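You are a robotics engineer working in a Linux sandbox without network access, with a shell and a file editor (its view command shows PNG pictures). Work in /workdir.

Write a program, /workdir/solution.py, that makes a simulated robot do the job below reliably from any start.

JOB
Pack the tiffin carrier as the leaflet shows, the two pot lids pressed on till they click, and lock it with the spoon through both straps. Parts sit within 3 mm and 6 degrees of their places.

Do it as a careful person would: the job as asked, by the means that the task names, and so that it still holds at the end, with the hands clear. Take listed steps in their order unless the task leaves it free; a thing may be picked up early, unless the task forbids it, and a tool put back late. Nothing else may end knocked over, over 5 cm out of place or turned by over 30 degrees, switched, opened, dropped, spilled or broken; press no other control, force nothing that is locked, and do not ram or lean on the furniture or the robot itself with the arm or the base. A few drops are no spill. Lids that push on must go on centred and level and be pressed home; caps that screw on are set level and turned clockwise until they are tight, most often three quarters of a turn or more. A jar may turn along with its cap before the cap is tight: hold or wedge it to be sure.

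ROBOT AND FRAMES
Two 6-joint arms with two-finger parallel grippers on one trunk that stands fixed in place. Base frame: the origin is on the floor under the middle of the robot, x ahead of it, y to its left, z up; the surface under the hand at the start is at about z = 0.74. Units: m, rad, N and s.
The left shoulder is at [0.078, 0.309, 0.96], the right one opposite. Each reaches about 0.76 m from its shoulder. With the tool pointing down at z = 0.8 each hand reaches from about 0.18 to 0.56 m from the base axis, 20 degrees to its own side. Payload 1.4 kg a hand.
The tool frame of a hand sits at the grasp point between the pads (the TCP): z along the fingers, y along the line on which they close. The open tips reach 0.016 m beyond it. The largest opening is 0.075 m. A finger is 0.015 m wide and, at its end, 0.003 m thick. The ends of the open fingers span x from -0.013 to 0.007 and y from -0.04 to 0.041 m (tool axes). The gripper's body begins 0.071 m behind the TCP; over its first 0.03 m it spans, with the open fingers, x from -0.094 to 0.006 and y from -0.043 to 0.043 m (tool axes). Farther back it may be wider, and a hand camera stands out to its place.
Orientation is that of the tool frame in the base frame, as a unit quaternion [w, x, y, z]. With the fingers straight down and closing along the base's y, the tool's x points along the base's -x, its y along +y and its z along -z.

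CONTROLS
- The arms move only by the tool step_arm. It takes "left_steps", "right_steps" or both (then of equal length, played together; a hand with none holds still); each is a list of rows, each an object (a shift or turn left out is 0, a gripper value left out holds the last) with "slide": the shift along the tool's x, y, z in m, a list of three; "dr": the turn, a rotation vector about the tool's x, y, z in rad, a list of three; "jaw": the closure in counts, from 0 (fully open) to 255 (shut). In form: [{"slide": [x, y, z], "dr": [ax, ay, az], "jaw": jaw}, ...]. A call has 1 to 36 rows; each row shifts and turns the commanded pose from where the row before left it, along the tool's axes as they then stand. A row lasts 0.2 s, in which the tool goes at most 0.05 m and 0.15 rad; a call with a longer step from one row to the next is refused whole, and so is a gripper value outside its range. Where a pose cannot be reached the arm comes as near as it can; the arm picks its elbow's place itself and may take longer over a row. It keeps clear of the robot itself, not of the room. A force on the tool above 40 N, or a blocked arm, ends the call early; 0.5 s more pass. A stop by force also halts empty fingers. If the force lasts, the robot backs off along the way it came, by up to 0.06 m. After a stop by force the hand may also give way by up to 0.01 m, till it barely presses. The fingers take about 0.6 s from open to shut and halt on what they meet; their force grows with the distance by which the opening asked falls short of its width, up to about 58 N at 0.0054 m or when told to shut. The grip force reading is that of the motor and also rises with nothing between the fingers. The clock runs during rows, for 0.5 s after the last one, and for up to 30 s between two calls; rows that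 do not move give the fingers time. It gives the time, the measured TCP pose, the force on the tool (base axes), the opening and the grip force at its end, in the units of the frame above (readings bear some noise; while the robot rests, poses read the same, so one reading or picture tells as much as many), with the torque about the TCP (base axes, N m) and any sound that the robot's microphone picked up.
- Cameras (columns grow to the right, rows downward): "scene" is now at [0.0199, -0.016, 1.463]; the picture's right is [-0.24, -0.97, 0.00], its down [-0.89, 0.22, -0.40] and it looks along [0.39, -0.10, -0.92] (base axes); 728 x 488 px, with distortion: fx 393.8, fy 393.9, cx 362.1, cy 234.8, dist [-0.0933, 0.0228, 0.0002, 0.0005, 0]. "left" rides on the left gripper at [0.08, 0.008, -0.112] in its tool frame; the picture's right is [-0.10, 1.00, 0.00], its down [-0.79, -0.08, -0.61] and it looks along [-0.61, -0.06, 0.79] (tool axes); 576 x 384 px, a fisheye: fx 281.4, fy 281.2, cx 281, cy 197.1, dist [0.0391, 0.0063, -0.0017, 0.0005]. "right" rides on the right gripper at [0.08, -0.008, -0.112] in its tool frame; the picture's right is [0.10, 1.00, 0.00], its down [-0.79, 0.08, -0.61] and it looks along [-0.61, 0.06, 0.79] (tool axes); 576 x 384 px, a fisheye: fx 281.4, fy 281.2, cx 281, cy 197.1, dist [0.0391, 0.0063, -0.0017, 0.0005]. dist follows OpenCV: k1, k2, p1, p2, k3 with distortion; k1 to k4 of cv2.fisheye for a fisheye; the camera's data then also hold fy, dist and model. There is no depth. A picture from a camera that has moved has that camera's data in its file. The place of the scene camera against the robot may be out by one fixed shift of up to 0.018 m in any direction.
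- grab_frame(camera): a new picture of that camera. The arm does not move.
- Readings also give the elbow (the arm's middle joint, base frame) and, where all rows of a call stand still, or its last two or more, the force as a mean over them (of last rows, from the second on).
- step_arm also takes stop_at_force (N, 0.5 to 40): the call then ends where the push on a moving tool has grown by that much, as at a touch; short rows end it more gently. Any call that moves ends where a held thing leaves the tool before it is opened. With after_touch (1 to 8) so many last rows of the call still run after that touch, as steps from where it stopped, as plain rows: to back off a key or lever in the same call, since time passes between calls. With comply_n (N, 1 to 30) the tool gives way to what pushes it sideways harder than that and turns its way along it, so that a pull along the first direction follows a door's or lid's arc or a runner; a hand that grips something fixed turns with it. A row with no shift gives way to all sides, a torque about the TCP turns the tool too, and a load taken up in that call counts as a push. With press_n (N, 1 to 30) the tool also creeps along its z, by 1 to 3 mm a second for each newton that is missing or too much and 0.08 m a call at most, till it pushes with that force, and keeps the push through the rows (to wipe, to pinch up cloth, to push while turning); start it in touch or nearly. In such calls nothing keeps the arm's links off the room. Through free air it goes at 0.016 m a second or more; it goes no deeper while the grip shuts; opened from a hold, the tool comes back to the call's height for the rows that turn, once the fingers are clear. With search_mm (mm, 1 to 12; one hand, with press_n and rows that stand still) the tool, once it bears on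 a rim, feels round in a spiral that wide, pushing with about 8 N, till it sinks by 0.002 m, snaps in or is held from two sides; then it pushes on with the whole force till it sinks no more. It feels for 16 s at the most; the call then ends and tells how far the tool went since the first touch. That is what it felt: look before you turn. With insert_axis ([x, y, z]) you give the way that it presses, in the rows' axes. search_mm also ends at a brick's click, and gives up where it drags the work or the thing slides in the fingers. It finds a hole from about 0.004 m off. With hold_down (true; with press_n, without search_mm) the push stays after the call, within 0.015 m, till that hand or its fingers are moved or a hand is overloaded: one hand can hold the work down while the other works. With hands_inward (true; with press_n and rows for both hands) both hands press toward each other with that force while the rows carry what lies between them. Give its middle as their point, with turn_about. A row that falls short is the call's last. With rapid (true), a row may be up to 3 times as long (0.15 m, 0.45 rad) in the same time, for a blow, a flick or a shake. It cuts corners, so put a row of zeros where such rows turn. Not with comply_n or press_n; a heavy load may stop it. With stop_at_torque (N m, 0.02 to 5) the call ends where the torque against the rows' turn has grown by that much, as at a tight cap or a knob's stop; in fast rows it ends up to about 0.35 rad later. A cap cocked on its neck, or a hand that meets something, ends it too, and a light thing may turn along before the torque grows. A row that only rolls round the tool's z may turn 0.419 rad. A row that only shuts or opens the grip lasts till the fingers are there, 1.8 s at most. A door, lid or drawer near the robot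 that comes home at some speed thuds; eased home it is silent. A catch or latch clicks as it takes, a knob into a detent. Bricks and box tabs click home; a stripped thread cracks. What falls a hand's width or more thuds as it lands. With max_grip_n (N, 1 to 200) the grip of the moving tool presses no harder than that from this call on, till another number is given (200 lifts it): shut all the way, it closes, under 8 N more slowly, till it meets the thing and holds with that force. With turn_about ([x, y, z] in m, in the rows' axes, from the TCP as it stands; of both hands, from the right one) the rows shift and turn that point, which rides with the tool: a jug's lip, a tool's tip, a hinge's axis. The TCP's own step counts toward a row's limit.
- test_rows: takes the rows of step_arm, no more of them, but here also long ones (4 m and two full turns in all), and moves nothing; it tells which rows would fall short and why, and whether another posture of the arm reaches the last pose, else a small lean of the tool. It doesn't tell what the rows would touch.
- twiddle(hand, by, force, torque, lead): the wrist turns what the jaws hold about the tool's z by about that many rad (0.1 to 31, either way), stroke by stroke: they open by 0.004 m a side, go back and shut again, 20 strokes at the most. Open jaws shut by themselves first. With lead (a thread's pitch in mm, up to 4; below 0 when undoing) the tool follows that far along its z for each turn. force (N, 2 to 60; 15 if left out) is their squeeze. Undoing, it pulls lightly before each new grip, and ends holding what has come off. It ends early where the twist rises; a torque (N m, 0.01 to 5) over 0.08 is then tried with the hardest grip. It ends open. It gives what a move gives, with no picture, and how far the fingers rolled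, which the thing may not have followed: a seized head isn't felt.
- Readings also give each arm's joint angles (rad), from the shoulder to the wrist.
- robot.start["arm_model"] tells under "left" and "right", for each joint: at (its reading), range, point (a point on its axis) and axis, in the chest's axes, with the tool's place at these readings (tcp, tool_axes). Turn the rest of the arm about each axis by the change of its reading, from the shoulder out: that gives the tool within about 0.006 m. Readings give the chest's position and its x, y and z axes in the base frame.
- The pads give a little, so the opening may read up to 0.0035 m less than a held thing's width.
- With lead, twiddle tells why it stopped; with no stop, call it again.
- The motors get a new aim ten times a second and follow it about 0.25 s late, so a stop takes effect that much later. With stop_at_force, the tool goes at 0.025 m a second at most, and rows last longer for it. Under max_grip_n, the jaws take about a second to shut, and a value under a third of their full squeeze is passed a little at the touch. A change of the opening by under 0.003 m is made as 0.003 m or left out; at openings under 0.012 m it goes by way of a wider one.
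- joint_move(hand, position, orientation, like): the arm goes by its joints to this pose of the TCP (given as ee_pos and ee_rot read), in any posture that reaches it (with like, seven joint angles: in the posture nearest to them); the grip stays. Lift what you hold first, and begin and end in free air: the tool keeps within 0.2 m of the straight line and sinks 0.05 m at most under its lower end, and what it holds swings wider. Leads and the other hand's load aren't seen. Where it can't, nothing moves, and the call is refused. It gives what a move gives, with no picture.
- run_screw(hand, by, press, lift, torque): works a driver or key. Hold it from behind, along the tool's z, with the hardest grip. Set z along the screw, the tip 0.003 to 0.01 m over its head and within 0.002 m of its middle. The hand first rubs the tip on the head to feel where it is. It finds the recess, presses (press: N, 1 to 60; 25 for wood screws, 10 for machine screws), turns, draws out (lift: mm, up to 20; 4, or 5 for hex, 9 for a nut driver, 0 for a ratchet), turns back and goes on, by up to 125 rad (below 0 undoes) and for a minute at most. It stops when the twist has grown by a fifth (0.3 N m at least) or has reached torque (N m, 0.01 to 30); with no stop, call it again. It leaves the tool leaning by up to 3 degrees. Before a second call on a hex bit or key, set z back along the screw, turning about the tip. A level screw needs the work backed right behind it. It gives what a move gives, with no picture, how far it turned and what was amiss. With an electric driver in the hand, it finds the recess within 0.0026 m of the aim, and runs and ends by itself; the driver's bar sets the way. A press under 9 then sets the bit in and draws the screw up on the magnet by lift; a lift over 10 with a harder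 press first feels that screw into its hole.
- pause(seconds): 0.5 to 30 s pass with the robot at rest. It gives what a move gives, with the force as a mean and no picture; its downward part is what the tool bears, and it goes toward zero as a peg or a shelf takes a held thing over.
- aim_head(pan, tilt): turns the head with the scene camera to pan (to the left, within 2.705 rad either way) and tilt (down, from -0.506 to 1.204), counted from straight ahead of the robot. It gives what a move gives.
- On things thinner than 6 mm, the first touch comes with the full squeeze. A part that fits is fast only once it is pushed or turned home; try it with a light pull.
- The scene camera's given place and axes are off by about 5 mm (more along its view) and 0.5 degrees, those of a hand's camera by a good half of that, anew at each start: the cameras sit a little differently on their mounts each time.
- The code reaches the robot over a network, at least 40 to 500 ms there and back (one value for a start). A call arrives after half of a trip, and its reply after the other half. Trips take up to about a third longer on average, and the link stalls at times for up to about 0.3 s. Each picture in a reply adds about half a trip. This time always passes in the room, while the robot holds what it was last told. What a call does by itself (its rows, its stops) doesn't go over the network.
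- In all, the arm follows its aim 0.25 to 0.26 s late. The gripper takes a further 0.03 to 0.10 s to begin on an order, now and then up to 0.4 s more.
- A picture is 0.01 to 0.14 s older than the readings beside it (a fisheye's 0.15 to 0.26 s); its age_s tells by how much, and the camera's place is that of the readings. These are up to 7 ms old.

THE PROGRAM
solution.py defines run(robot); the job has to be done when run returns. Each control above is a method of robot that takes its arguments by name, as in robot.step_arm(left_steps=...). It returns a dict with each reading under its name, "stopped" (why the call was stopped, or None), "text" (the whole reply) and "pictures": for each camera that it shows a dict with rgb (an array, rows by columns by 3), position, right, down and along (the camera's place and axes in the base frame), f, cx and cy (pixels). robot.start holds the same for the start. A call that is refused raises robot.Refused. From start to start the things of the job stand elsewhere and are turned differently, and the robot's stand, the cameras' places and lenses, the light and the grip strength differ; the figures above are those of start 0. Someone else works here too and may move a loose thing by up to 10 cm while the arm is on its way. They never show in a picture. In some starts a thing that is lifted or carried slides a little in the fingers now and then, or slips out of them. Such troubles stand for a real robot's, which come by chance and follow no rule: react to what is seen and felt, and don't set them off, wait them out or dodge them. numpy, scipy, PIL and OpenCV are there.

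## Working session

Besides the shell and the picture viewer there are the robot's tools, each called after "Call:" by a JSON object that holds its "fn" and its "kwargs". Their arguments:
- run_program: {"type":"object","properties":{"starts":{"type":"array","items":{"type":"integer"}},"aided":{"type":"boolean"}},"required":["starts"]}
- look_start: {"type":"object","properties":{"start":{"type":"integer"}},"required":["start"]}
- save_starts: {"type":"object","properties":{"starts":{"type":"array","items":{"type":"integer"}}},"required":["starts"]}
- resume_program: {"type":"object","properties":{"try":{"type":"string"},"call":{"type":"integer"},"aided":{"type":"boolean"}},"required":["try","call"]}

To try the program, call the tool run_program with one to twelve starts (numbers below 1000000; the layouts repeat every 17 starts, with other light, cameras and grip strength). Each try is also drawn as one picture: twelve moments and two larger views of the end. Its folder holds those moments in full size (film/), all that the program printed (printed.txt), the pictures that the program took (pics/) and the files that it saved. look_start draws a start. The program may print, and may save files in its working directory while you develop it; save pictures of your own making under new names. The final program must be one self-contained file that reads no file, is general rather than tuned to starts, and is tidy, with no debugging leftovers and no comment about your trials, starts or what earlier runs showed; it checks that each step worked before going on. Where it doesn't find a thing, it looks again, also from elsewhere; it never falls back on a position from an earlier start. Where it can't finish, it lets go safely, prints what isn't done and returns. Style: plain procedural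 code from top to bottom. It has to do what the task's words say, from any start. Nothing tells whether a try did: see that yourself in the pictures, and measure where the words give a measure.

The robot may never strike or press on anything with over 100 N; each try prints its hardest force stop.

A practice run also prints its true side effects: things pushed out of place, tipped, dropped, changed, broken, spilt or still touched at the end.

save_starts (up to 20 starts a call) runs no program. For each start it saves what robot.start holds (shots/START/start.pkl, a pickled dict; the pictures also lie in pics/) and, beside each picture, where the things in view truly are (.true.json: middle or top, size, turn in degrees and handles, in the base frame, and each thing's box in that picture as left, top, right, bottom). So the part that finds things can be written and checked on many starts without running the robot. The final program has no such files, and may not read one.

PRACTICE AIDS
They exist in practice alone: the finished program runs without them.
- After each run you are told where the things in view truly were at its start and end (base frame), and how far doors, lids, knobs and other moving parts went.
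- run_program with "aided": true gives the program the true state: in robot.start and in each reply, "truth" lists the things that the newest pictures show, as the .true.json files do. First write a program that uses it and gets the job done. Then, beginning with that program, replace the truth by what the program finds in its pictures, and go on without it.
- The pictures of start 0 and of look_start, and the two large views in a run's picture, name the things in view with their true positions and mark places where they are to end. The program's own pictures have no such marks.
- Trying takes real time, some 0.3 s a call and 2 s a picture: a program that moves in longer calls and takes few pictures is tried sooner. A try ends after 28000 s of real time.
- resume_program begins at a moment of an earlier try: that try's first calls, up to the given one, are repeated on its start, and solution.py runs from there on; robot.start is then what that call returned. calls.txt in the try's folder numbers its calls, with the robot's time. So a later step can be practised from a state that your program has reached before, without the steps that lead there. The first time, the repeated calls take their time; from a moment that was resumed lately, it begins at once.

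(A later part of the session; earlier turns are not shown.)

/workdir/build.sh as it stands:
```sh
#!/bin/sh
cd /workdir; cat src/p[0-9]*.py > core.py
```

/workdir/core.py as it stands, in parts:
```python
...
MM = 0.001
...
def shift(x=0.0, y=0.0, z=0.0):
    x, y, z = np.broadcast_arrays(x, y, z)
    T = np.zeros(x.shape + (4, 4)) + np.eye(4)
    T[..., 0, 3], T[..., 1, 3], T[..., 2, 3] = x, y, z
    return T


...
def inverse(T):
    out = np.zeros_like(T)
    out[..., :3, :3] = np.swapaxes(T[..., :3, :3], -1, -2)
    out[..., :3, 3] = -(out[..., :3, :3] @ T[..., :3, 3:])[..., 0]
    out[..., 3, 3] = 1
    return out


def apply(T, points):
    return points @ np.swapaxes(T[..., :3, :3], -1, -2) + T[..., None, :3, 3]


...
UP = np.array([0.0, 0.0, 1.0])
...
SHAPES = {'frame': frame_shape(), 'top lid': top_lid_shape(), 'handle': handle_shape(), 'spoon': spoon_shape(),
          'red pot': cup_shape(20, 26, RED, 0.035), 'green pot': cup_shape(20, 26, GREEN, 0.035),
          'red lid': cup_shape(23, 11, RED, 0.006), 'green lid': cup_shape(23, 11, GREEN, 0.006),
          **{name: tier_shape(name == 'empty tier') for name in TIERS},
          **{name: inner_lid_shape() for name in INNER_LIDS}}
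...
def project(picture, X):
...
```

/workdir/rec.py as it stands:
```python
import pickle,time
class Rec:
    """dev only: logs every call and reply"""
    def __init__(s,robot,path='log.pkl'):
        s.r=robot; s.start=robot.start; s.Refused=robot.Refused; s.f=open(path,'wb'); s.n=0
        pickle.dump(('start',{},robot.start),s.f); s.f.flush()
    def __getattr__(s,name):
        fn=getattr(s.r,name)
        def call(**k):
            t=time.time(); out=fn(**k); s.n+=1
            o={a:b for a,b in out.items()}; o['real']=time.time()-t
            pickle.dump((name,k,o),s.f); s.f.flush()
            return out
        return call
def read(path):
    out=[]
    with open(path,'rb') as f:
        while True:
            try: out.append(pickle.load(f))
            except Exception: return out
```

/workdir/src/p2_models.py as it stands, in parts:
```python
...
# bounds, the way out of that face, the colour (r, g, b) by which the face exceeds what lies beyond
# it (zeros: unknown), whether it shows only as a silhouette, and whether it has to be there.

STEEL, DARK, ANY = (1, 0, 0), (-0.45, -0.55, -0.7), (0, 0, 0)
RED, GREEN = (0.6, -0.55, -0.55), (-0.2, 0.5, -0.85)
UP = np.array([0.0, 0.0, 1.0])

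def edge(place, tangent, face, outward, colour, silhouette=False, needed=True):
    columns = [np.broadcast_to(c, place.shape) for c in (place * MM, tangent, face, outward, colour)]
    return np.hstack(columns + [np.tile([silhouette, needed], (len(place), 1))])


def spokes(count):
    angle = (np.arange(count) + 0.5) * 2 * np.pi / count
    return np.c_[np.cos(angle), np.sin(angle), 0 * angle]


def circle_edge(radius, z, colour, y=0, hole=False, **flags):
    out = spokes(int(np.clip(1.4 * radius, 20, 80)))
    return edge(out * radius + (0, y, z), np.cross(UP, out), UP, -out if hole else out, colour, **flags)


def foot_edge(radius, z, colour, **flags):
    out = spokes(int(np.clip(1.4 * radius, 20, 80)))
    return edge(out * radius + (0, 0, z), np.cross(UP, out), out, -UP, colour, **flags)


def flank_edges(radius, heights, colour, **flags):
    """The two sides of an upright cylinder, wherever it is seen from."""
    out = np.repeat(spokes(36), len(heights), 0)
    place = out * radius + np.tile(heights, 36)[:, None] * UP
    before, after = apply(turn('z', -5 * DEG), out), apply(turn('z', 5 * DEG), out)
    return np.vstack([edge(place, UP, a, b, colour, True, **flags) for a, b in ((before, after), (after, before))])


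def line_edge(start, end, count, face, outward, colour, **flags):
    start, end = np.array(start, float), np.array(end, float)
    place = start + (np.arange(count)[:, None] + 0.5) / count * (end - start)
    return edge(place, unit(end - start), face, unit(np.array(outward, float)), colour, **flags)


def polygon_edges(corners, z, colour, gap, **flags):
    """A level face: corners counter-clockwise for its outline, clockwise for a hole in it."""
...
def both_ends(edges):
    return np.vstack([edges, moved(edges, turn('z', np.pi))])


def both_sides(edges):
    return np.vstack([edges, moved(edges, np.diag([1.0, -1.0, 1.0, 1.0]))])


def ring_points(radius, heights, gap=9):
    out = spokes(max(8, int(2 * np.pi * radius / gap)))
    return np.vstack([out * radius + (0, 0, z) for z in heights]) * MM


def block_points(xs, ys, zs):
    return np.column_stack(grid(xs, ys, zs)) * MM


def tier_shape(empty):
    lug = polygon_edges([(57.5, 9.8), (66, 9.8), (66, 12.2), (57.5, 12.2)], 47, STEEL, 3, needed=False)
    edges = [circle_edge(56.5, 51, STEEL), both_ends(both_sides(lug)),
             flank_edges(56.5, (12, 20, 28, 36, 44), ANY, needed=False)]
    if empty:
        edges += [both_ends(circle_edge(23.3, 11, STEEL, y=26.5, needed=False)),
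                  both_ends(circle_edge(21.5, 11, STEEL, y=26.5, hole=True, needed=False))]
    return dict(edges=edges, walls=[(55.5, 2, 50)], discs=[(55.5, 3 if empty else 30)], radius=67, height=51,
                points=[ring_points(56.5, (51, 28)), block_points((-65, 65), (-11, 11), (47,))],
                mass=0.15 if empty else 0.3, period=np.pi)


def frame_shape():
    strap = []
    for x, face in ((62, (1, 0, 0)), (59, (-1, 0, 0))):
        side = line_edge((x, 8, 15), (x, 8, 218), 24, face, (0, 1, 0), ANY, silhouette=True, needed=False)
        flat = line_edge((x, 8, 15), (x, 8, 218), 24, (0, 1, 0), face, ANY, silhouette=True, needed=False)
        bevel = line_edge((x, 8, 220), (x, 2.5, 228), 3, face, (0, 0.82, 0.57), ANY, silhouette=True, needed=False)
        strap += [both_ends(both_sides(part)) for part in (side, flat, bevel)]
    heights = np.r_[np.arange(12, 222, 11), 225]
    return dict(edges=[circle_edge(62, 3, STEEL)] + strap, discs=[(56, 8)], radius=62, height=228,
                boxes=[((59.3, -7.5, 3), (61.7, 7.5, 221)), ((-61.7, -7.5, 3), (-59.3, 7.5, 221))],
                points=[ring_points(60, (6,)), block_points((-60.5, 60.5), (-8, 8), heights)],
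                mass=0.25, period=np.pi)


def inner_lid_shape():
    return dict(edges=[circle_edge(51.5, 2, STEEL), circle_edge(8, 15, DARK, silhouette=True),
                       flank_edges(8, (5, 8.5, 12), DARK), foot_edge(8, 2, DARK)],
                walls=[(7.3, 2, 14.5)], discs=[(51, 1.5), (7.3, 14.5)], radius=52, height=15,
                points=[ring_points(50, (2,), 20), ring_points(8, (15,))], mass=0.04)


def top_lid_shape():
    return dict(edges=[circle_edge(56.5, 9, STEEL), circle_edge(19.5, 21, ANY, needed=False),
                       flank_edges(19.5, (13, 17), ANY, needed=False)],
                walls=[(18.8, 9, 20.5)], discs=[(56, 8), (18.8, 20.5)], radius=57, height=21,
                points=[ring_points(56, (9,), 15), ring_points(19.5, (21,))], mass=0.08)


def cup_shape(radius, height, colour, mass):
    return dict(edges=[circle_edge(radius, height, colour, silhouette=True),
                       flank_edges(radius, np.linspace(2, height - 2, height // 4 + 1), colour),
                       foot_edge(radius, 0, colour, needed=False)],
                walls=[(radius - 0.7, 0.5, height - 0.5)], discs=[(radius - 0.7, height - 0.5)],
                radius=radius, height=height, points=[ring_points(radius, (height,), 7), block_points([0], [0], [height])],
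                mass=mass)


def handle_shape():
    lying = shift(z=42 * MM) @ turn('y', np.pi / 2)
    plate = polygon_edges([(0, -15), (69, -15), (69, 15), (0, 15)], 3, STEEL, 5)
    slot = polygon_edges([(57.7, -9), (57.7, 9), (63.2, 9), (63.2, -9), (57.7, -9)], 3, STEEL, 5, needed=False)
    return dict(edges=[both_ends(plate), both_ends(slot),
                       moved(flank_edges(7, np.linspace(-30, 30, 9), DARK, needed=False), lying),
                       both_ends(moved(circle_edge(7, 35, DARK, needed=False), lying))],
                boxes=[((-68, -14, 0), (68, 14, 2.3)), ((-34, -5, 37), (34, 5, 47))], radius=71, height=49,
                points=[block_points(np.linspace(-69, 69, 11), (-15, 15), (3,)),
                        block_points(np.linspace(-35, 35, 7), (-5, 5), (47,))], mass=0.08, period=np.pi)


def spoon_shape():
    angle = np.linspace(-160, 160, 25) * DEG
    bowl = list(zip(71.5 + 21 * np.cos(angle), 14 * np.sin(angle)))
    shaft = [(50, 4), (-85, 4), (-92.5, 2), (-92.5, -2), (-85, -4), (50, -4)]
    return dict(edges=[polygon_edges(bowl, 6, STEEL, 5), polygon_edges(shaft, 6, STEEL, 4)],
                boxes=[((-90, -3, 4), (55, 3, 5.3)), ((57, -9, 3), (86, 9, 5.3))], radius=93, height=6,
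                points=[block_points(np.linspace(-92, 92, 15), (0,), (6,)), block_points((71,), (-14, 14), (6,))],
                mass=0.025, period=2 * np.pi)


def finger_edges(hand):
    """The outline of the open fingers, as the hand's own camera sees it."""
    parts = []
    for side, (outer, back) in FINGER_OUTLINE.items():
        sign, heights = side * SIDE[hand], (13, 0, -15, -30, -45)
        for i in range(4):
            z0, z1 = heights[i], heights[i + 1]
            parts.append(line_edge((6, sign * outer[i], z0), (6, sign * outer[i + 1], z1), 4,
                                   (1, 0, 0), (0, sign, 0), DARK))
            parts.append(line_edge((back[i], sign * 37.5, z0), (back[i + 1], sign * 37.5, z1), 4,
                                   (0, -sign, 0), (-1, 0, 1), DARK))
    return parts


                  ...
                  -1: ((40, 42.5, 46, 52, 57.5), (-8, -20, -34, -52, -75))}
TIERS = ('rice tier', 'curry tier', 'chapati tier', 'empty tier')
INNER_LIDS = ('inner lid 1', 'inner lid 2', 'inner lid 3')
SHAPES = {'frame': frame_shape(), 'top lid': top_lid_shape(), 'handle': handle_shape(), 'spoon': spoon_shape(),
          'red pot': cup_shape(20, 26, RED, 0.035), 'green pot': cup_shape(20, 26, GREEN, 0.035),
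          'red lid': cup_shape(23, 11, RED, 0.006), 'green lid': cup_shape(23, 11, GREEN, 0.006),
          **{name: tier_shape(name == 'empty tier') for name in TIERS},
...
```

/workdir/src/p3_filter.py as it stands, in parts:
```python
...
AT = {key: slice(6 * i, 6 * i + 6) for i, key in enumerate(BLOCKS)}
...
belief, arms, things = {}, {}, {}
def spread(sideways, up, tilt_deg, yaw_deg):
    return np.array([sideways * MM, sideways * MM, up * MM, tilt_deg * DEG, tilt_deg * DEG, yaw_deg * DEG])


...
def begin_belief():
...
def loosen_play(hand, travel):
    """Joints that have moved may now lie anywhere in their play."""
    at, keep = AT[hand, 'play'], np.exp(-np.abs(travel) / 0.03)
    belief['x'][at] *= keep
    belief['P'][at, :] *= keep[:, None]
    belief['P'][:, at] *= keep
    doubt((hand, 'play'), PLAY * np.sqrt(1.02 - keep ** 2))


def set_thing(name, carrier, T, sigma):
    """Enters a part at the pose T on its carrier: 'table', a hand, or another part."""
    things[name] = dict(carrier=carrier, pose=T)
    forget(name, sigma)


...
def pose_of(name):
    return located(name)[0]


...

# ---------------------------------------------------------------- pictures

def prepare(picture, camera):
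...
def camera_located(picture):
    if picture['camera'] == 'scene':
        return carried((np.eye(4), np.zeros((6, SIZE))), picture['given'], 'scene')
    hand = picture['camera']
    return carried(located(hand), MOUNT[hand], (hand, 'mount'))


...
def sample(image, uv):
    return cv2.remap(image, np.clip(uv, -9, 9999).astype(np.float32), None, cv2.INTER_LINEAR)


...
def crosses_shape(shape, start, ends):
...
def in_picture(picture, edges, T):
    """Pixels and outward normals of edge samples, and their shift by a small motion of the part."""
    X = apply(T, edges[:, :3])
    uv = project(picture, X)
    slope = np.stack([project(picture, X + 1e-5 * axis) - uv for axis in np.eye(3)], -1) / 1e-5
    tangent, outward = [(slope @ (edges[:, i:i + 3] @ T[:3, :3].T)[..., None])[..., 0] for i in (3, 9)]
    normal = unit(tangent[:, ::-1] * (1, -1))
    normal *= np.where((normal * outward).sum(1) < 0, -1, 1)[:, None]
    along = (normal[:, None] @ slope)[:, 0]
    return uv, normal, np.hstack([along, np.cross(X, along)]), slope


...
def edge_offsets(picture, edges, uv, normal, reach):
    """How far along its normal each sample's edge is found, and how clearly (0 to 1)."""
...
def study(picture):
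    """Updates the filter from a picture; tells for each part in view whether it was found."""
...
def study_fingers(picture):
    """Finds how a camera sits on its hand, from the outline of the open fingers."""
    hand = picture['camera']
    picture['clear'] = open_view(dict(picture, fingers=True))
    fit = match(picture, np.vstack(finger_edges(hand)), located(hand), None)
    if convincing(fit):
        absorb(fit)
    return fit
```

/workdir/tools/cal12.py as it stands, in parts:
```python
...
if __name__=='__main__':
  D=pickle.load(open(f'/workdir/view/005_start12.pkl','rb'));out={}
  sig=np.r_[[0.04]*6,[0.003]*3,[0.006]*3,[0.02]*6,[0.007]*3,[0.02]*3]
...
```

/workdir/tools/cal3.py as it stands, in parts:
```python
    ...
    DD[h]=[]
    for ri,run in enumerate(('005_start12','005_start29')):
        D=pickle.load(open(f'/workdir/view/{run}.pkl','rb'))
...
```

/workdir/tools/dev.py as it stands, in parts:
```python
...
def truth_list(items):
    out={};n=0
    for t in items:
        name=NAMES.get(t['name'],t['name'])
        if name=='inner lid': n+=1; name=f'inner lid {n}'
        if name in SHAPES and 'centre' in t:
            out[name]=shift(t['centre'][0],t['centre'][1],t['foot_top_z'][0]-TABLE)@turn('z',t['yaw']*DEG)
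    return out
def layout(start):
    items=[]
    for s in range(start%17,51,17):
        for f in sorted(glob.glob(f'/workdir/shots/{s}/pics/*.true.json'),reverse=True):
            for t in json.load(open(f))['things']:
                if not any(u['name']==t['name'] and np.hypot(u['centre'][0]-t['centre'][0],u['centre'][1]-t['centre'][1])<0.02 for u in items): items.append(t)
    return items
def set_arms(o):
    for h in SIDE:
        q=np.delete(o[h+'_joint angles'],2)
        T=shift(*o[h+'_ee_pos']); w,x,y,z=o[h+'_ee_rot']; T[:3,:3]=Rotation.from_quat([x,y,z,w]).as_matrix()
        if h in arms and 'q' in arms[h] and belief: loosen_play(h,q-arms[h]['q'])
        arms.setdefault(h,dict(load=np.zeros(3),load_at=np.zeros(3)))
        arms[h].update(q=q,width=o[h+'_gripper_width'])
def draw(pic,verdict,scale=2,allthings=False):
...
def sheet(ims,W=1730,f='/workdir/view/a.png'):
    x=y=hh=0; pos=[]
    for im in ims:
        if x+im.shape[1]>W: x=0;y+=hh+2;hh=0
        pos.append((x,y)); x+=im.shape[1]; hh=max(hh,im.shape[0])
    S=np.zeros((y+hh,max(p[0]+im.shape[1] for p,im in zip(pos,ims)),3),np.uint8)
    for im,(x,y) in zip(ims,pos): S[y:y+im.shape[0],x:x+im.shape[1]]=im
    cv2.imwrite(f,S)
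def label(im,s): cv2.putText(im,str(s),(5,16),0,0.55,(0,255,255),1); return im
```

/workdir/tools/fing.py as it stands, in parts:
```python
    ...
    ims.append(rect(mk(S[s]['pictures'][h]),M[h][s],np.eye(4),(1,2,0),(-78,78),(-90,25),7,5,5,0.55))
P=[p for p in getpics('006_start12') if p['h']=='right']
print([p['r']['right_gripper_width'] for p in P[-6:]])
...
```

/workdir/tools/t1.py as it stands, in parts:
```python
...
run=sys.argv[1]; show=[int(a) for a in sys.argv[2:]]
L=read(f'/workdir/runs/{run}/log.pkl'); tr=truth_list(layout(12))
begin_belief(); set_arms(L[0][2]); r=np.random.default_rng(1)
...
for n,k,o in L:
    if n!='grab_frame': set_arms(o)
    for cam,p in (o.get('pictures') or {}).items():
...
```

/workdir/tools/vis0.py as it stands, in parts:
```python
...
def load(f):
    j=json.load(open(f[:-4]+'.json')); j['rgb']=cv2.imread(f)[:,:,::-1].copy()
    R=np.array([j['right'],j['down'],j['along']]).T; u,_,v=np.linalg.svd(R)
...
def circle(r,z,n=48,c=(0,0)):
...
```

```bash
cd /workdir; python - <<'EOF'
import re
s=open('src/p3_filter.py').read()
s=s.replace("at, keep = AT[hand, 'play'], np.exp(-np.abs(travel) / 0.03)","at, keep = AT[hand, 'play'], 0.99 * np.exp(-np.abs(travel) / 0.03)").replace("np.sqrt(1.02 - keep ** 2)","np.sqrt(1 - keep ** 2)")
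open('src/p3_filter.py','w').write(s)
EOF
sh build.sh; cat > tools/t2.py <<'EOF'
# per edge group residual regression
from dev import *
import collections
for n,s in SHAPES.items(): s['edges']=[np.c_[e,np.full(len(e),i)] for i,e in enumerate(s['edges'])]
rows=collections.defaultdict(list); tr=truth_list(layout(12))
for run in ['005_start12','005_start29','006_start12']:
    L=read(f'/workdir/runs/{run}/log.pkl'); begin_belief(); arms.clear(); set_arms(L[0][2])
    for n,T in tr.items(): set_thing(n,'table',T,spread(0.3,0.3 if n=='spoon' else 0.02,0.02,0.3 if 'period' in SHAPES[n] else 0.01))
    for ps in (0,1):
      lastq=None
      for n,k,o in L:
        if n!='grab_frame': set_arms(o)
        for cam,p in (o.get('pictures') or {}).items():
            if cam=='scene': continue
            q=arms[cam]['q']
            if lastq is not None and np.abs(q-lastq).max()<0.08: continue
            lastq=q.copy()
            p=prepare(p,cam); v=study(p)
            if ps==0: continue
            eye=camera_located(p)[0]
            for name,f in v.items():
                if not f['good']: continue
                T=inverse(eye)@pose_of(name); e=f['edges']; uv,nm,J,sl=in_picture(p,e,T)
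                off,cl=edge_offsets(p,e,uv,nm,3)
                out=e[:,9:12].copy()
                sil=(e[:,15]>0)&(np.abs(e[:,5])>0.9)
                a=(J[:,:3]*(out@T[:3,:3].T)).sum(1)*MM; b=(J[:,:3]@T[:3,2])*MM
                kind='tier' if 'tier' in name else 'inner' if 'inner' in name else name
                for g,x,y,r,c in zip(e[:,17],a,b,off,cl):
                    if c>0.5: rows[kind,int(g)].append((x,y,r))
for k in sorted(rows):
    D=np.array(rows[k]); A=np.c_[D[:,:2],np.ones(len(D))]; w=np.ones(len(D))
    for it in range(20):
        H=A.T@(A*w[:,None])+np.diag([0.3,0.3,30]); x=np.linalg.solve(H,A.T@(w*D[:,2])); r=D[:,2]-A@x; w=1/(1+(r/0.7)**2)**2
    print(k,len(D),'out,z,px',x,'+-',np.sqrt(np.diag(np.linalg.inv(H)))*0.5,'mad %.2f inl %.2f'%(np.median(np.abs(r)),(np.abs(r)<0.8).mean()))
EOF
cd tools; time python t2.py
```

```text
('frame', 0) 5181 out,z,px [-0.18  0.32  0.23] +- [0.05 0.03 0.03] mad 0.19 inl 0.91
('frame', 1) 1296 out,z,px [ 0.19 -0.   -0.32] +- [0.05 0.91 0.03] mad 0.18 inl 0.93
('frame', 2) 1339 out,z,px [-0.12  0.   -0.27] +- [0.08 0.91 0.03] mad 0.45 inl 0.69
('frame', 3) 69 out,z,px [0.18 0.1  0.  ] +- [0.46 0.8  0.09] mad 0.26 inl 0.93
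('frame', 4) 1653 out,z,px [-0.14 -0.    0.15] +- [0.05 0.91 0.03] mad 0.21 inl 0.91
('frame', 5) 1286 out,z,px [ 0.06 -0.   -0.1 ] +- [0.06 0.91 0.04] mad 0.35 inl 0.75
('frame', 6) 96 out,z,px [0.39 0.22 0.02] +- [0.47 0.8  0.09] mad 0.18 inl 0.94
('green lid', 0) 821 out,z,px [ 0.6  -1.61 -0.22] +- [0.07 0.17 0.06] mad 0.31 inl 0.84
('green lid', 1) 306 out,z,px [ 0.64  0.   -0.19] +- [0.11 0.91 0.07] mad 0.25 inl 0.85
('green lid', 2) 773 out,z,px [ 0.13 -0.13 -0.17] +- [0.65 0.65 0.04] mad 0.20 inl 0.95
('green pot', 0) 561 out,z,px [-0.6   0.33  0.1 ] +- [0.07 0.16 0.06] mad 0.22 inl 0.90
('green pot', 1) 487 out,z,px [-0.63 -0.   -0.03] +- [0.1  0.91 0.06] mad 0.24 inl 0.90
('green pot', 2) 441 out,z,px [ 0.08 -0.08 -0.39] +- [0.65 0.65 0.06] mad 0.23 inl 0.89
('handle', 0) 5285 out,z,px [0.05 0.39 0.1 ] +- [0.05 0.03 0.03] mad 0.18 inl 0.94
('handle', 1) 1568 out,z,px [ 0.38  0.24 -0.23] +- [0.08 0.04 0.05] mad 0.19 inl 0.97
('handle', 2) 1526 out,z,px [ 0.65 -1.96 -0.13] +- [0.09 0.06 0.06] mad 0.19 inl 0.90
('handle', 3) 1605 out,z,px [ 0.53 -0.43 -0.37] +- [0.07 0.05 0.04] mad 0.49 inl 0.67
('inner', 0) 15031 out,z,px [ 0.75  0.39 -0.15] +- [0.02 0.01 0.01] mad 0.12 inl 0.99
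('inner', 1) 2071 out,z,px [ 0.62 -1.72 -0.25] +- [0.05 0.06 0.03] mad 0.14 inl 0.99
('inner', 2) 1234 out,z,px [ 0.84  0.   -0.12] +- [0.06 0.91 0.04] mad 0.10 inl 1.00
('inner', 3) 2047 out,z,px [ 0.27 -0.27  0.18] +- [0.65 0.65 0.02] mad 0.19 inl 0.99
('red lid', 0) 981 out,z,px [-0.05 -0.68 -0.26] +- [0.11 0.1  0.06] mad 0.13 inl 1.00
('red lid', 1) 363 out,z,px [-0.32 -0.    0.01] +- [0.14 0.91 0.07] mad 0.15 inl 0.99
('red lid', 2) 903 out,z,px [ 0.1  -0.1  -0.36] +- [0.65 0.65 0.03] mad 0.15 inl 0.99
('red pot', 0) 806 out,z,px [-0.26 -0.17  0.07] +- [0.09 0.14 0.06] mad 0.16 inl 0.94
('red pot', 1) 803 out,z,px [-0.24  0.   -0.13] +- [0.11 0.91 0.06] mad 0.19 inl 0.97
('red pot', 2) 799 out,z,px [ 0.08 -0.08 -0.44] +- [0.65 0.65 0.04] mad 0.13 inl 0.99
('spoon', 0) 1427 out,z,px [0.23 0.19 0.01] +- [0.05 0.03 0.03] mad 0.11 inl 1.00
('spoon', 1) 4190 out,z,px [-0.32 -0.08  0.46] +- [0.04 0.02 0.02] mad 0.14 inl 0.99
('tier', 0) 21261 out,z,px [-0.75 -0.35  0.73] +- [0.02 0.01 0.01] mad 0.16 inl 0.98
('tier', 1) 7255 out,z,px [-0.51  0.99  0.88] +- [0.03 0.02 0.02] mad 0.17 inl 0.97
('tier', 2) 2199 out,z,px [-0.16 -0.    0.01] +- [0.08 0.91 0.05] mad 0.49 inl 0.65
('tier', 3) 2865 out,z,px [-1.13 -2.69 -0.27] +- [0.08 0.07 0.05] mad 0.91 inl 0.46
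('tier', 4) 2106 out,z,px [-0.9   4.87  0.14] +- [0.07 0.08 0.05] mad 0.53 inl 0.67
('top lid', 0) 3162 out,z,px [-0.42 -0.34  0.12] +- [0.03 0.03 0.02] mad 0.16 inl 1.00
('top lid', 1) 1077 out,z,px [-0.41 -0.76  0.19] +- [0.05 0.05 0.03] mad 0.31 inl 0.85
('top lid', 2) 166 out,z,px [-0.67  0.    0.13] +- [0.12 0.91 0.08] mad 0.58 inl 0.70
real	0m19.856s
user	0m19.792s
sys	0m0.236s
```

```bash
cd /workdir; cat > tools/t3.py <<'EOF'
# crops of an object in closest views with model overlay (after filter)
from dev import *
names=sys.argv[1].split(','); N=int(sys.argv[2]); over=int(sys.argv[3]) if len(sys.argv)>3 else 1
tr=truth_list(layout(12)); crops={n:[] for n in names}
for run in ['005_start12','005_start29','006_start12']:
    L=read(f'/workdir/runs/{run}/log.pkl'); begin_belief(); arms.clear(); set_arms(L[0][2])
    for n,T in tr.items(): set_thing(n,'table',T,spread(0.3,0.3 if n=='spoon' else 0.02,0.02,0.3 if 'period' in SHAPES[n] else 0.01))
    lastq=None
    for n,k,o in L:
        if n!='grab_frame': set_arms(o)
        for cam,p in (o.get('pictures') or {}).items():
            if cam=='scene': continue
            q=arms[cam]['q']
            if lastq is not None and np.abs(q-lastq).max()<0.08: continue
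            lastq=q.copy(); p=prepare(p,cam); v=study(p)
            for name in names:
                if name not in v: continue
                T=inverse(camera_located(p)[0])@pose_of(name); d=np.linalg.norm(T[:3,3]); e=v[name]['edges']
                c=project(p,apply(T,UP[None]*SHAPES[name]['height']*MM/2))[0]; r=281*SHAPES[name]['radius']*MM/d*1.3+4; s=200/r
                M=np.array([[-s,0,200+s*c[0]],[0,-s,200+s*c[1]]]); im=cv2.warpAffine(p['rgb'][:,:,::-1].copy(),M,(400,400),flags=cv2.INTER_CUBIC); im=(255*(im/255.)**0.6).astype(np.uint8)
                if over:
                  for u in project(p,apply(T,e[:,:3])): cv2.circle(im,tuple((M@np.r_[u,1]).round().astype(int)),1,(0,255,255),-1)
                crops[name].append((d/len(e)**0.5,label(im,f'{run[2]}{run[-2:]} {d:.2f} {v[name]["share"]:.2f}')))
sheet([c[1] for n in names for c in sorted(crops[n],key=lambda c:c[0])[:N]],1600)
EOF
cd tools; python t3.py "empty tier,green lid,green pot" 4
```

```text
(no output)
```

View /workdir/view/a.png

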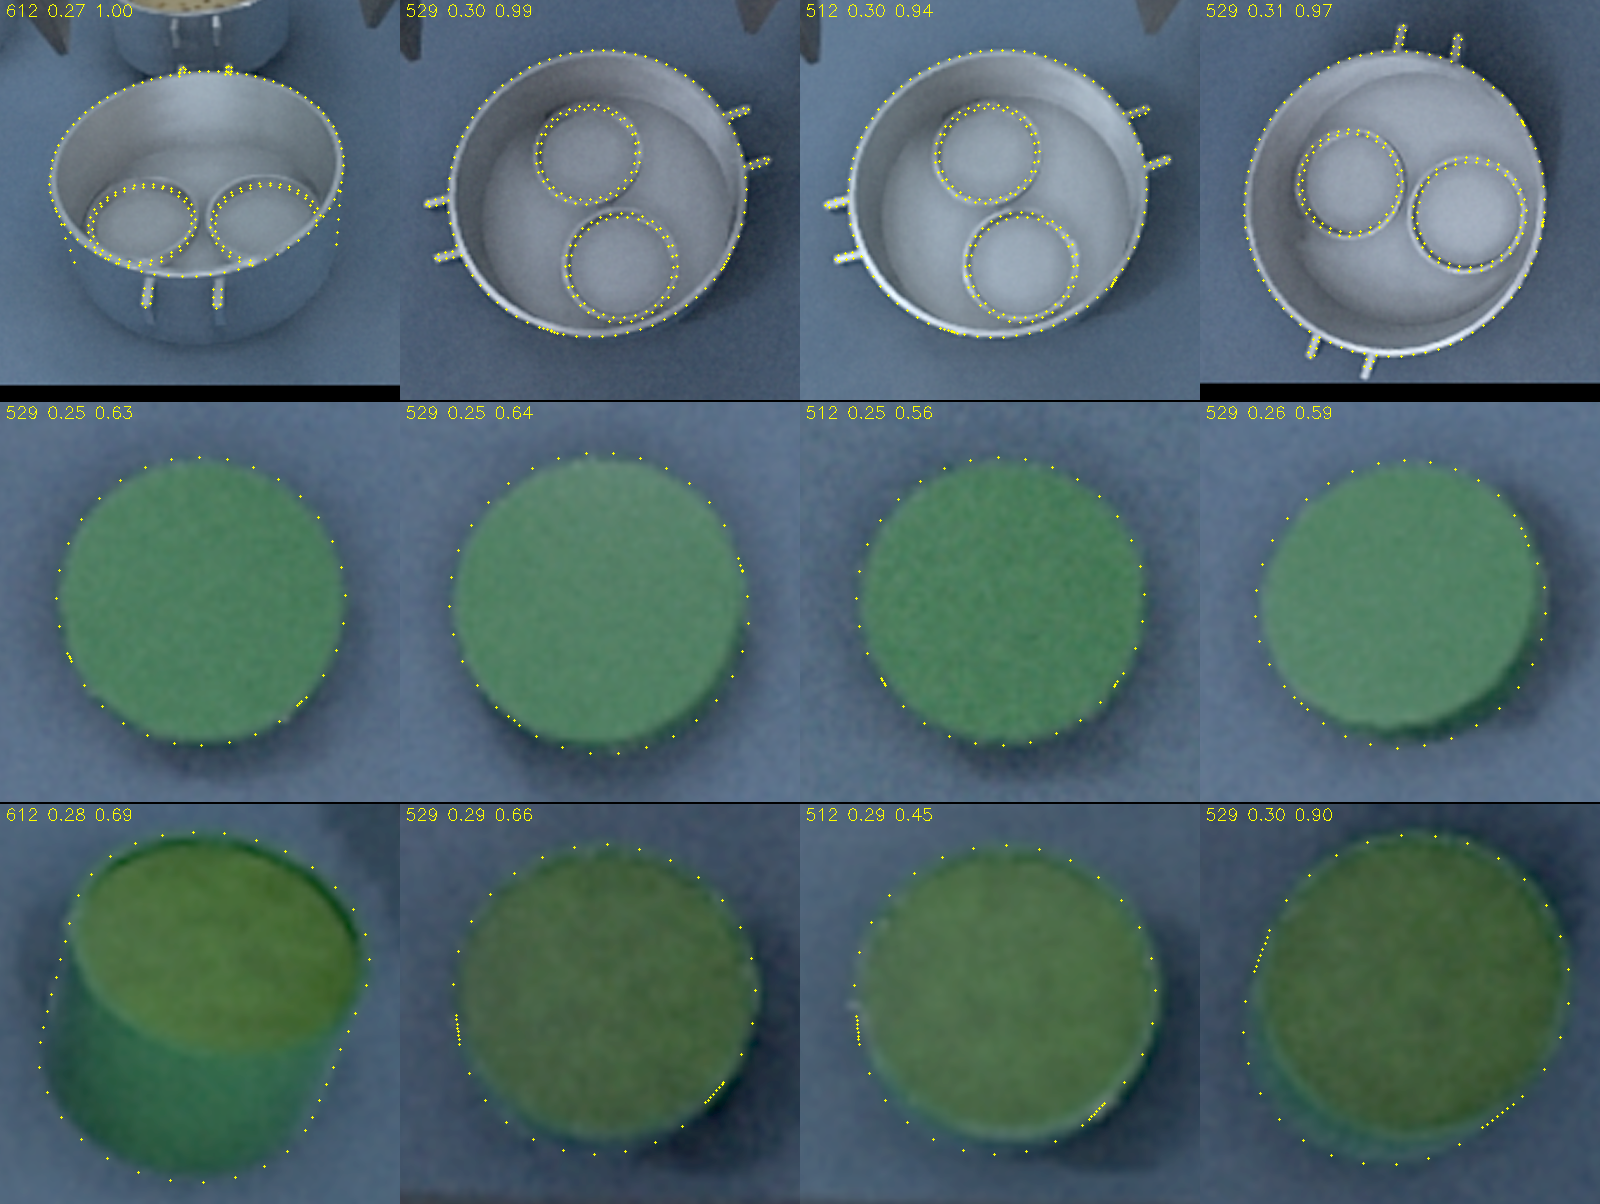

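```bash
cd /workdir; python - <<'EOF'
s=open('src/p2_models.py').read()
s=s.replace("RED, GREEN = (0.6, -0.55, -0.55), (-0.2, 0.5, -0.85)","RED, GREEN = (0.8, -0.6, -0.05), (-0.2, 0.82, -0.5)")
s=s.replace("circle_edge(23.3, 11,","circle_edge(23.5, 16,").replace("circle_edge(21.5, 11,","circle_edge(21.3, 16,")
open('src/p2_models.py','w').write(s)
EOF
sh build.sh; cd tools; python t2.py | grep -E "green|red|tier"; python t3.py "empty tier,top lid,inner lid 2" 4 0
```

```text
('green lid', 0) 1009 out,z,px [-0.23 -1.   -0.16] +- [0.05 0.12 0.05] mad 0.13 inl 1.00
('green lid', 1) 354 out,z,px [-0.14  0.   -0.29] +- [0.09 0.91 0.06] mad 0.20 inl 0.97
('green lid', 2) 762 out,z,px [ 0.17 -0.17 -0.66] +- [0.65 0.65 0.04] mad 0.48 inl 0.67
('green pot', 0) 523 out,z,px [ 0.34 -0.8  -0.23] +- [0.08 0.16 0.07] mad 0.17 inl 0.99
('green pot', 1) 396 out,z,px [-0.02 -0.   -0.12] +- [0.09 0.91 0.08] mad 0.21 inl 0.87
('green pot', 2) 167 out,z,px [-0.43  0.43 -0.22] +- [0.66 0.66 0.06] mad 0.50 inl 0.56
('red lid', 0) 978 out,z,px [-0.06 -0.53 -0.22] +- [0.11 0.1  0.06] mad 0.13 inl 1.00
('red lid', 1) 360 out,z,px [-0.36 -0.   -0.08] +- [0.14 0.91 0.07] mad 0.16 inl 0.99
('red lid', 2) 876 out,z,px [ 0.25 -0.25 -0.57] +- [0.65 0.65 0.04] mad 0.38 inl 0.73
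('red pot', 0) 797 out,z,px [ 0.45 -0.37 -0.15] +- [0.09 0.14 0.06] mad 0.18 inl 0.99
('red pot', 1) 781 out,z,px [ 0.05  0.   -0.13] +- [0.12 0.91 0.06] mad 0.28 inl 0.90
('red pot', 2) 764 out,z,px [-0.5   0.5  -0.31] +- [0.65 0.65 0.05] mad 0.29 inl 0.91
('tier', 0) 21177 out,z,px [-0.77 -0.34  0.74] +- [0.02 0.01 0.01] mad 0.17 inl 0.98
('tier', 1) 7203 out,z,px [-0.51  1.    0.89] +- [0.03 0.02 0.02] mad 0.17 inl 0.97
('tier', 2) 2187 out,z,px [-0.19  0.    0.01] +- [0.08 0.91 0.05] mad 0.48 inl 0.65
('tier', 3) 2713 out,z,px [ 0.46 -1.03  0.19] +- [0.07 0.06 0.05] mad 0.77 inl 0.51
('tier', 4) 2029 out,z,px [-1.29  0.11  0.27] +- [0.07 0.07 0.05] mad 0.48 inl 0.72
```

View /workdir/view/a.png

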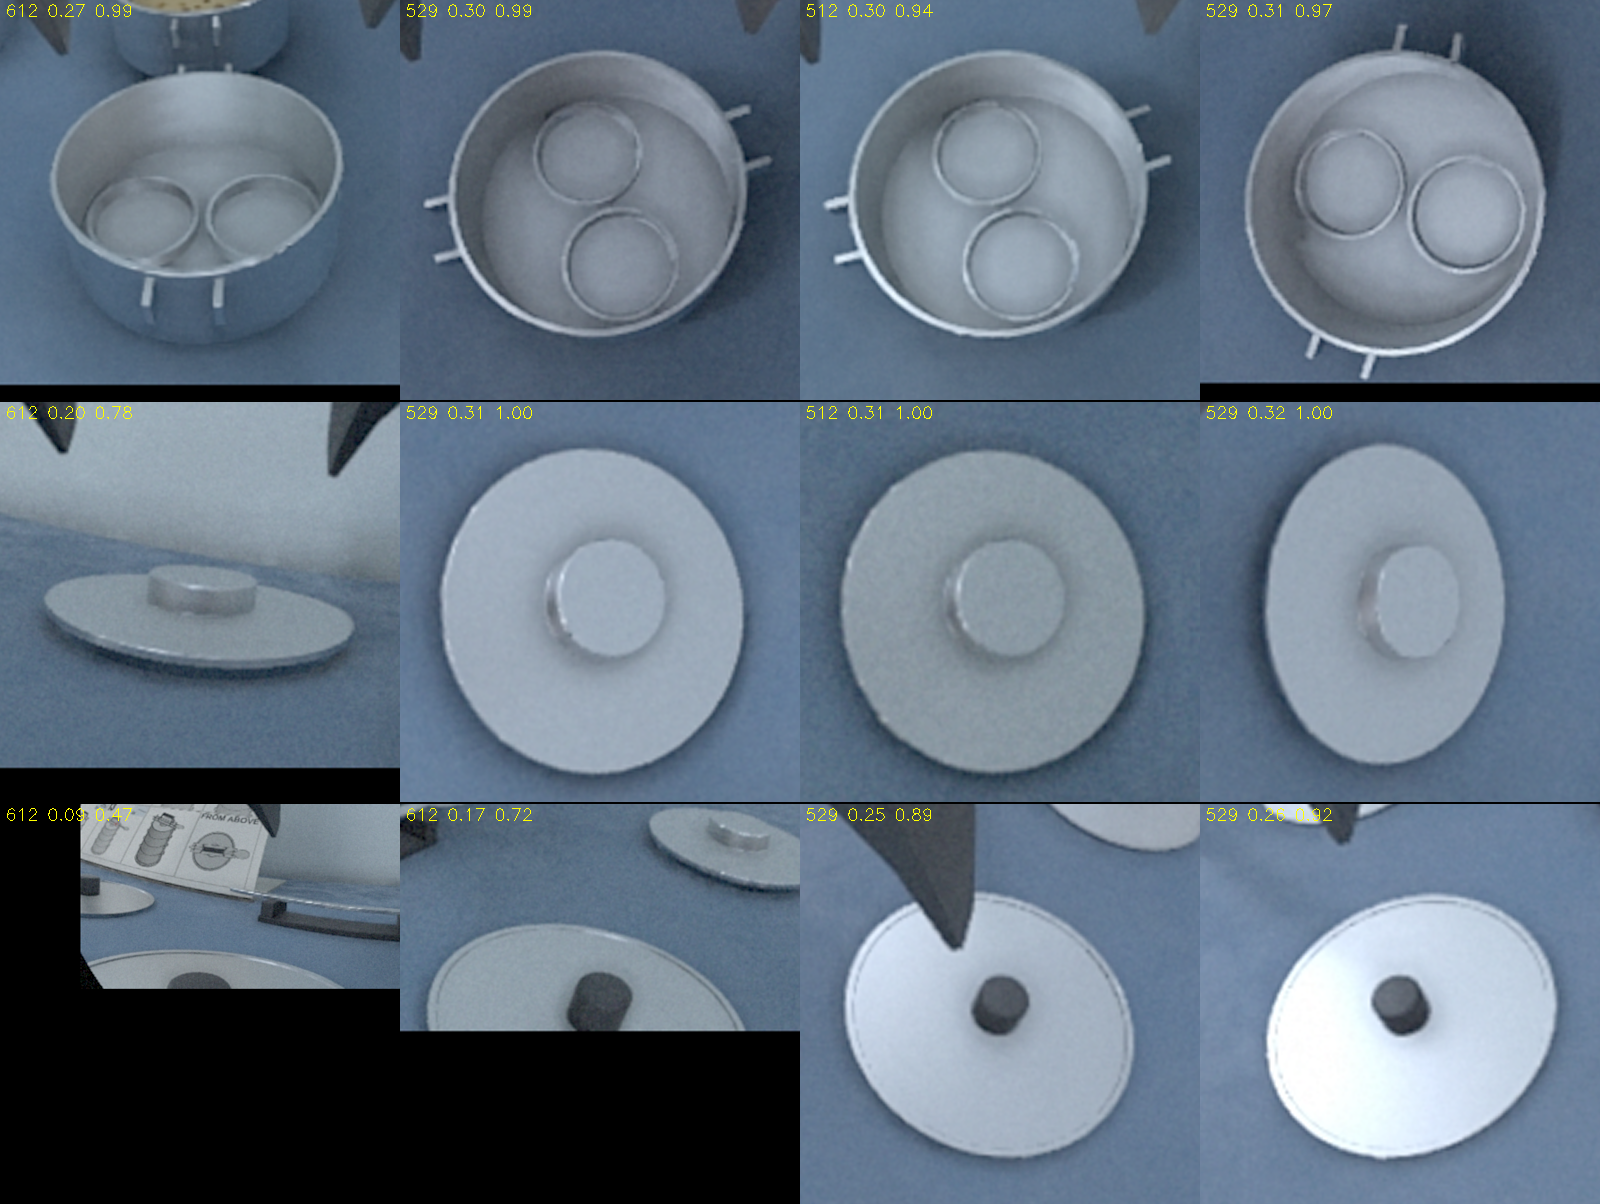

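```bash
cd /workdir; python - <<'EOF'
s=open('src/p2_models.py').read()
s=s.replace("""# it (zeros: unknown), whether it shows only as a silhouette, and whether it has to be there.""","""# it (zeros: unknown), whether it shows only as a silhouette, whether it has to be there, and the
# pixels by which blur moves it outward.""")
s=s.replace("silhouette=False, needed=True):","silhouette=False, needed=True, blur=0.0):").replace("np.tile([silhouette, needed], (len(place), 1))","np.tile([silhouette, needed, blur], (len(place), 1))")
a=s.index("def tier_shape"); b=s.index("def frame_shape")
s=s[:a]+'''def tier_shape(empty):
    lug = polygon_edges([(57.5, 10.3), (65.5, 10.3), (65.5, 11.7), (57.5, 11.7)], 48, STEEL, 3, needed=False, blur=0.9)
    return dict(edges=[circle_edge(55.75, 50.7, STEEL, blur=0.73), both_ends(both_sides(lug)),
                       flank_edges(56.2, (12, 20, 28, 36, 44), ANY, needed=False)],
                walls=[(55, 2, 50)], discs=[(55, 3 if empty else 30)], radius=67, height=51,
                points=[ring_points(56.5, (51, 28)), block_points((-65, 65), (-11, 11), (47,))],
                mass=0.15 if empty else 0.3, period=np.pi)


'''+s[b:]
s=s.replace("circle_edge(62, 3, STEEL)","circle_edge(61.8, 3.3, STEEL, blur=0.23)")
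s=s.replace("""[circle_edge(51.5, 2, STEEL), circle_edge(8, 15, DARK, silhouette=True),
                       flank_edges(8, (5, 8.5, 12), DARK), foot_edge(8, 2, DARK)]""","""[circle_edge(52.2, 2.4, STEEL, blur=-0.15), circle_edge(8.5, 13.4, DARK, silhouette=True, blur=-0.2),
                       flank_edges(8.7, (5, 8.5, 12), DARK), foot_edge(8.7, 2.3, DARK, blur=0.2)]""")
s=s.replace("""[circle_edge(56.5, 9, STEEL), circle_edge(19.5, 21, ANY, needed=False),
                       flank_edges(19.5, (13, 17), ANY, needed=False)]""","""[circle_edge(56.1, 8.7, STEEL, blur=0.1), circle_edge(19.2, 20.3, ANY, needed=False),
                       flank_edges(19.2, (13, 17), ANY, needed=False)]""")
s=s.replace("""[circle_edge(radius, height, colour, silhouette=True),
                       flank_edges(radius, np.linspace(2, height - 2, height // 4 + 1), colour),
                       foot_edge(radius, 0, colour, needed=False)]""","""[circle_edge(radius, height - 0.6, colour, silhouette=True, blur=-0.15),
                       flank_edges(radius, np.linspace(2, height - 2, height // 4 + 1), colour, blur=-0.2),
                       foot_edge(radius, 0, colour, needed=False, blur=-0.5)]""")
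s=s.replace("(0, 15)], 3, STEEL, 5)","(0, 15)], 3.4, STEEL, 5, blur=0.1)").replace("(57.7, -9)], 3, STEEL","(57.7, -9)], 3.3, STEEL")
s=s.replace("lying = shift(z=42 * MM)","lying = shift(z=41 * MM)").replace("flank_edges(7, np.linspace(-30, 30, 9)","flank_edges(7.5, np.linspace(-30, 30, 9)").replace("circle_edge(7, 35, DARK","circle_edge(7.5, 35, DARK")
s=s.replace("polygon_edges(bowl, 6, STEEL, 5), polygon_edges(shaft, 6, STEEL, 4)","polygon_edges(bowl, 6, STEEL, 5, blur=0.1), polygon_edges(shaft, 6, STEEL, 4, blur=0.3)")
open('src/p2_models.py','w').write(s)
s=open('src/p3_filter.py').read()
s=s.replace("    return uv, normal, np.hstack([along, np.cross(X, along)]), slope","    return uv + normal * edges[:, 17:18], normal, np.hstack([along, np.cross(X, along)]), slope")
open('src/p3_filter.py','w').write(s)
EOF
sed -i 's/zip(e\[:,17\]/zip(e[:,18]/' tools/t2.py; sh build.sh; cd tools; python t2.py; cat > t4.py <<'EOF'
# ridge fit of the seats
from dev import *
from scipy.optimize import minimize
tr=truth_list(layout(12)); V=[]
for run in ['005_start12','005_start29','006_start12']:
    L=read(f'/workdir/runs/{run}/log.pkl'); begin_belief(); arms.clear(); set_arms(L[0][2])
    for n,T in tr.items(): set_thing(n,'table',T,spread(0.3,0.3 if n=='spoon' else 0.02,0.02,0.3 if 'period' in SHAPES[n] else 0.01))
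    for n,k,o in L:
        if n!='grab_frame': set_arms(o)
        for cam,p in (o.get('pictures') or {}).items():
            if cam!='left': continue
            p=prepare(p,cam); v=study(p)
            if 'empty tier' in v and v['empty tier']['good']:
                T=inverse(camera_located(p)[0])@pose_of('empty tier')
                if np.linalg.norm(T[:3,3])<0.36: V.append((p,T,p['image'][:,:,0]-cv2.GaussianBlur(p['image'][:,:,0],(0,0),2)))
for s in (1,-1):
  def f(x):
    t=0
    for p,T,im in V:
        P=(spokes(60)*x[2]+(x[0],x[1],x[3]))*MM; ok=~crosses_shape(SHAPES['empty tier'],inverse(T)[:3,3],P+UP*0.004)
        t+=np.clip(sample(im,project(p,apply(T,P))[None])[0][ok],-6,6).sum()
    return -t
  print(len(V),minimize(f,[0,26.5*s,23,15],method='Nelder-Mead',options=dict(initial_simplex=np.array([0,26.5*s,23,15])+np.vstack([np.zeros(4),np.eye(4)]))).x)
EOF
python t4.py
```

```text
('frame', 0) 5153 out,z,px [-0.21  0.16  0.12] +- [0.05 0.03 0.03] mad 0.19 inl 0.92
('frame', 1) 1272 out,z,px [ 0.13  0.   -0.29] +- [0.05 0.91 0.03] mad 0.18 inl 0.93
('frame', 2) 1332 out,z,px [-0.18  0.   -0.24] +- [0.08 0.91 0.03] mad 0.47 inl 0.68
('frame', 3) 68 out,z,px [0.15 0.08 0.01] +- [0.46 0.8  0.09] mad 0.24 inl 0.88
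('frame', 4) 1646 out,z,px [-0.22  0.    0.19] +- [0.05 0.91 0.03] mad 0.22 inl 0.90
('frame', 5) 1279 out,z,px [-0.02 -0.   -0.07] +- [0.06 0.91 0.04] mad 0.36 inl 0.74
('frame', 6) 95 out,z,px [0.37 0.21 0.  ] +- [0.47 0.8  0.09] mad 0.17 inl 0.85
('green lid', 0) 1022 out,z,px [-0.23 -0.37 -0.04] +- [0.05 0.11 0.05] mad 0.12 inl 1.00
('green lid', 1) 353 out,z,px [ 0.01  0.   -0.21] +- [0.09 0.91 0.06] mad 0.16 inl 0.98
('green lid', 2) 781 out,z,px [ 0.45 -0.45 -0.36] +- [0.65 0.65 0.04] mad 0.49 inl 0.68
('green pot', 0) 511 out,z,px [ 0.4  -0.2  -0.17] +- [0.08 0.16 0.07] mad 0.16 inl 1.00
('green pot', 1) 398 out,z,px [ 0.19  0.   -0.08] +- [0.09 0.91 0.08] mad 0.21 inl 0.86
('green pot', 2) 177 out,z,px [ 0.07 -0.07 -0.06] +- [0.66 0.66 0.06] mad 0.53 inl 0.56
('handle', 0) 5287 out,z,px [-0.02  0.13  0.03] +- [0.05 0.03 0.03] mad 0.17 inl 0.93
('handle', 1) 1569 out,z,px [ 0.38  0.04 -0.24] +- [0.08 0.04 0.05] mad 0.19 inl 0.97
('handle', 2) 1486 out,z,px [ 0.18 -0.91 -0.14] +- [0.09 0.07 0.06] mad 0.19 inl 0.90
('handle', 3) 1606 out,z,px [ 0.2   0.43 -0.46] +- [0.06 0.04 0.04] mad 0.45 inl 0.69
('inner', 0) 15178 out,z,px [ 0.05  0.12 -0.01] +- [0.02 0.01 0.01] mad 0.10 inl 1.00
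('inner', 1) 1589 out,z,px [ 0.48 -0.37 -0.17] +- [0.06 0.07 0.04] mad 0.11 inl 1.00
('inner', 2) 1231 out,z,px [ 0.2  -0.   -0.17] +- [0.06 0.91 0.04] mad 0.08 inl 1.00
('inner', 3) 2038 out,z,px [ 0.41 -0.41 -0.39] +- [0.65 0.65 0.02] mad 0.12 inl 1.00
('red lid', 0) 975 out,z,px [-0.07  0.15 -0.11] +- [0.11 0.1  0.06] mad 0.11 inl 1.00
('red lid', 1) 360 out,z,px [-0.06 -0.   -0.05] +- [0.14 0.91 0.07] mad 0.16 inl 0.98
('red lid', 2) 882 out,z,px [ 0.45 -0.45 -0.27] +- [0.65 0.65 0.04] mad 0.36 inl 0.75
('red pot', 0) 778 out,z,px [ 0.58  0.25 -0.08] +- [0.09 0.14 0.06] mad 0.17 inl 0.99
('red pot', 1) 767 out,z,px [ 0.2   0.   -0.04] +- [0.12 0.91 0.06] mad 0.25 inl 0.92
('red pot', 2) 745 out,z,px [-0.19  0.19 -0.03] +- [0.65 0.65 0.05] mad 0.26 inl 0.92
('spoon', 0) 1413 out,z,px [ 0.21  0.19 -0.08] +- [0.05 0.03 0.03] mad 0.10 inl 1.00
('spoon', 1) 4170 out,z,px [-0.35 -0.07  0.18] +- [0.04 0.02 0.02] mad 0.13 inl 0.99
('tier', 0) 21119 out,z,px [-0.15 -0.15  0.09] +- [0.02 0.01 0.01] mad 0.16 inl 0.98
('tier', 1) 7347 out,z,px [-0.11 -0.07  0.05] +- [0.03 0.02 0.02] mad 0.15 inl 0.97
('tier', 2) 2259 out,z,px [0.03 0.   0.05] +- [0.08 0.91 0.05] mad 0.47 inl 0.63
('top lid', 0) 3157 out,z,px [ 0.   -0.22  0.02] +- [0.03 0.03 0.02] mad 0.14 inl 1.00
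('top lid', 1) 1056 out,z,px [-0.12 -0.29  0.2 ] +- [0.05 0.05 0.03] mad 0.30 inl 0.85
('top lid', 2) 168 out,z,px [-0.32  0.    0.11] +- [0.12 0.91 0.08] mad 0.56 inl 0.69
21 [ 0.   25.35 22.88 15.83]
21 [  0.02 -25.3   22.97  16.51]
```

```bash
cd /workdir; python - <<'EOF'
s=open('src/p2_models.py').read()
s=s.replace("circle_edge(8.5, 13.4, DARK, silhouette=True, blur=-0.2)","circle_edge(8.9, 13.1, DARK, silhouette=True, blur=-0.35)").replace("flank_edges(8.7, (5, 8.5, 12), DARK), foot_edge(8.7, 2.3, DARK, blur=0.2)","flank_edges(8.9, (5, 8.5, 12), DARK, blur=-0.15), foot_edge(8.9, 2.4, DARK)")
s=s.replace("cup_shape(20, 26,","cup_shape(20.3, 26,").replace("cup_shape(23, 11,","cup_shape(22.85, 11,")
a=s.index("def finger_edges"); b=s.index("TIERS = (")
s=s[:a]+'''def finger_edges():
    """The outline of the open fingers, as the hand's own camera sees it."""
    outer, back = FINGER_OUTLINE
    heights = (15, 8, 0, -15, -30, -45)
    parts = []
    for i in range(5):
        z0, z1 = heights[i:i + 2]
        parts.append(line_edge((6, outer[i], z0), (6, outer[i + 1], z1), 4, (1, 0, 0), (0, 1, 0), DARK))
        parts.append(line_edge((back[i], 37.5, z0), (back[i + 1], 37.5, z1), 4, (0, -1, 0), (-1, 0, 1), DARK))
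    return both_sides(np.vstack(parts))


FINGER_OUTLINE = np.array([[39.5, 41, 42.5, 46, 52, 57.5], [-6, -13, -20, -34, -52, -75]])
'''+s[b:]
open('src/p2_models.py','w').write(s)
s=open('src/p3_filter.py').read()
s=s.replace("np.vstack(finger_edges(hand))","finger_edges()")
open('src/p3_filter.py','w').write(s)
EOF
sh build.sh; cd tools; cat > t5.py <<'EOF'
from dev import *
ims=[]
for s in (0,1,2,3):
    o=pickle.load(open(f'/workdir/shots/{s}/start.pkl','rb')); arms.clear(); begin_belief(); set_arms(o)
    for h in ('left','right')[s%2:s%2+1]:
        p=prepare(o['pictures'][h],h); f=study_fingers(p); print(f['share'],f['surprise'],belief['x'][AT[h,'mount']]*1e3,np.sqrt(np.diag(belief['P'])[AT[h,'mount']])*1e3)
        im=draw(p,{'f':f},3); ims.append(im[:750,200:1500][::1,::1])
sheet([cv2.resize(i,None,fx=0.65,fy=0.65,interpolation=cv2.INTER_AREA) for i in ims])
EOF
python t5.py
```

```text
0.6786454910039902 1.3599186938735264 [ 1.15 -1.67  1.54  3.01  3.25  2.03] [0.83 0.41 0.63 4.11 5.14 2.97]
0.7035496389865875 4.86210272292432 [-0.12 -0.89 -5.61  6.75  0.01  1.46] [0.83 0.45 0.65 4.05 4.94 2.89]
0.6686309069395066 1.0679848509250263 [-1.27 -1.24 -1.43  3.83 -0.6   1.82] [0.85 0.44 0.68 4.09 5.14 3.19]
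0.675 0.2767692980310555 [-0.61  0.42  0.03 -0.13  1.44  2.45] [0.84 0.41 0.64 3.93 5.17 2.93]
```

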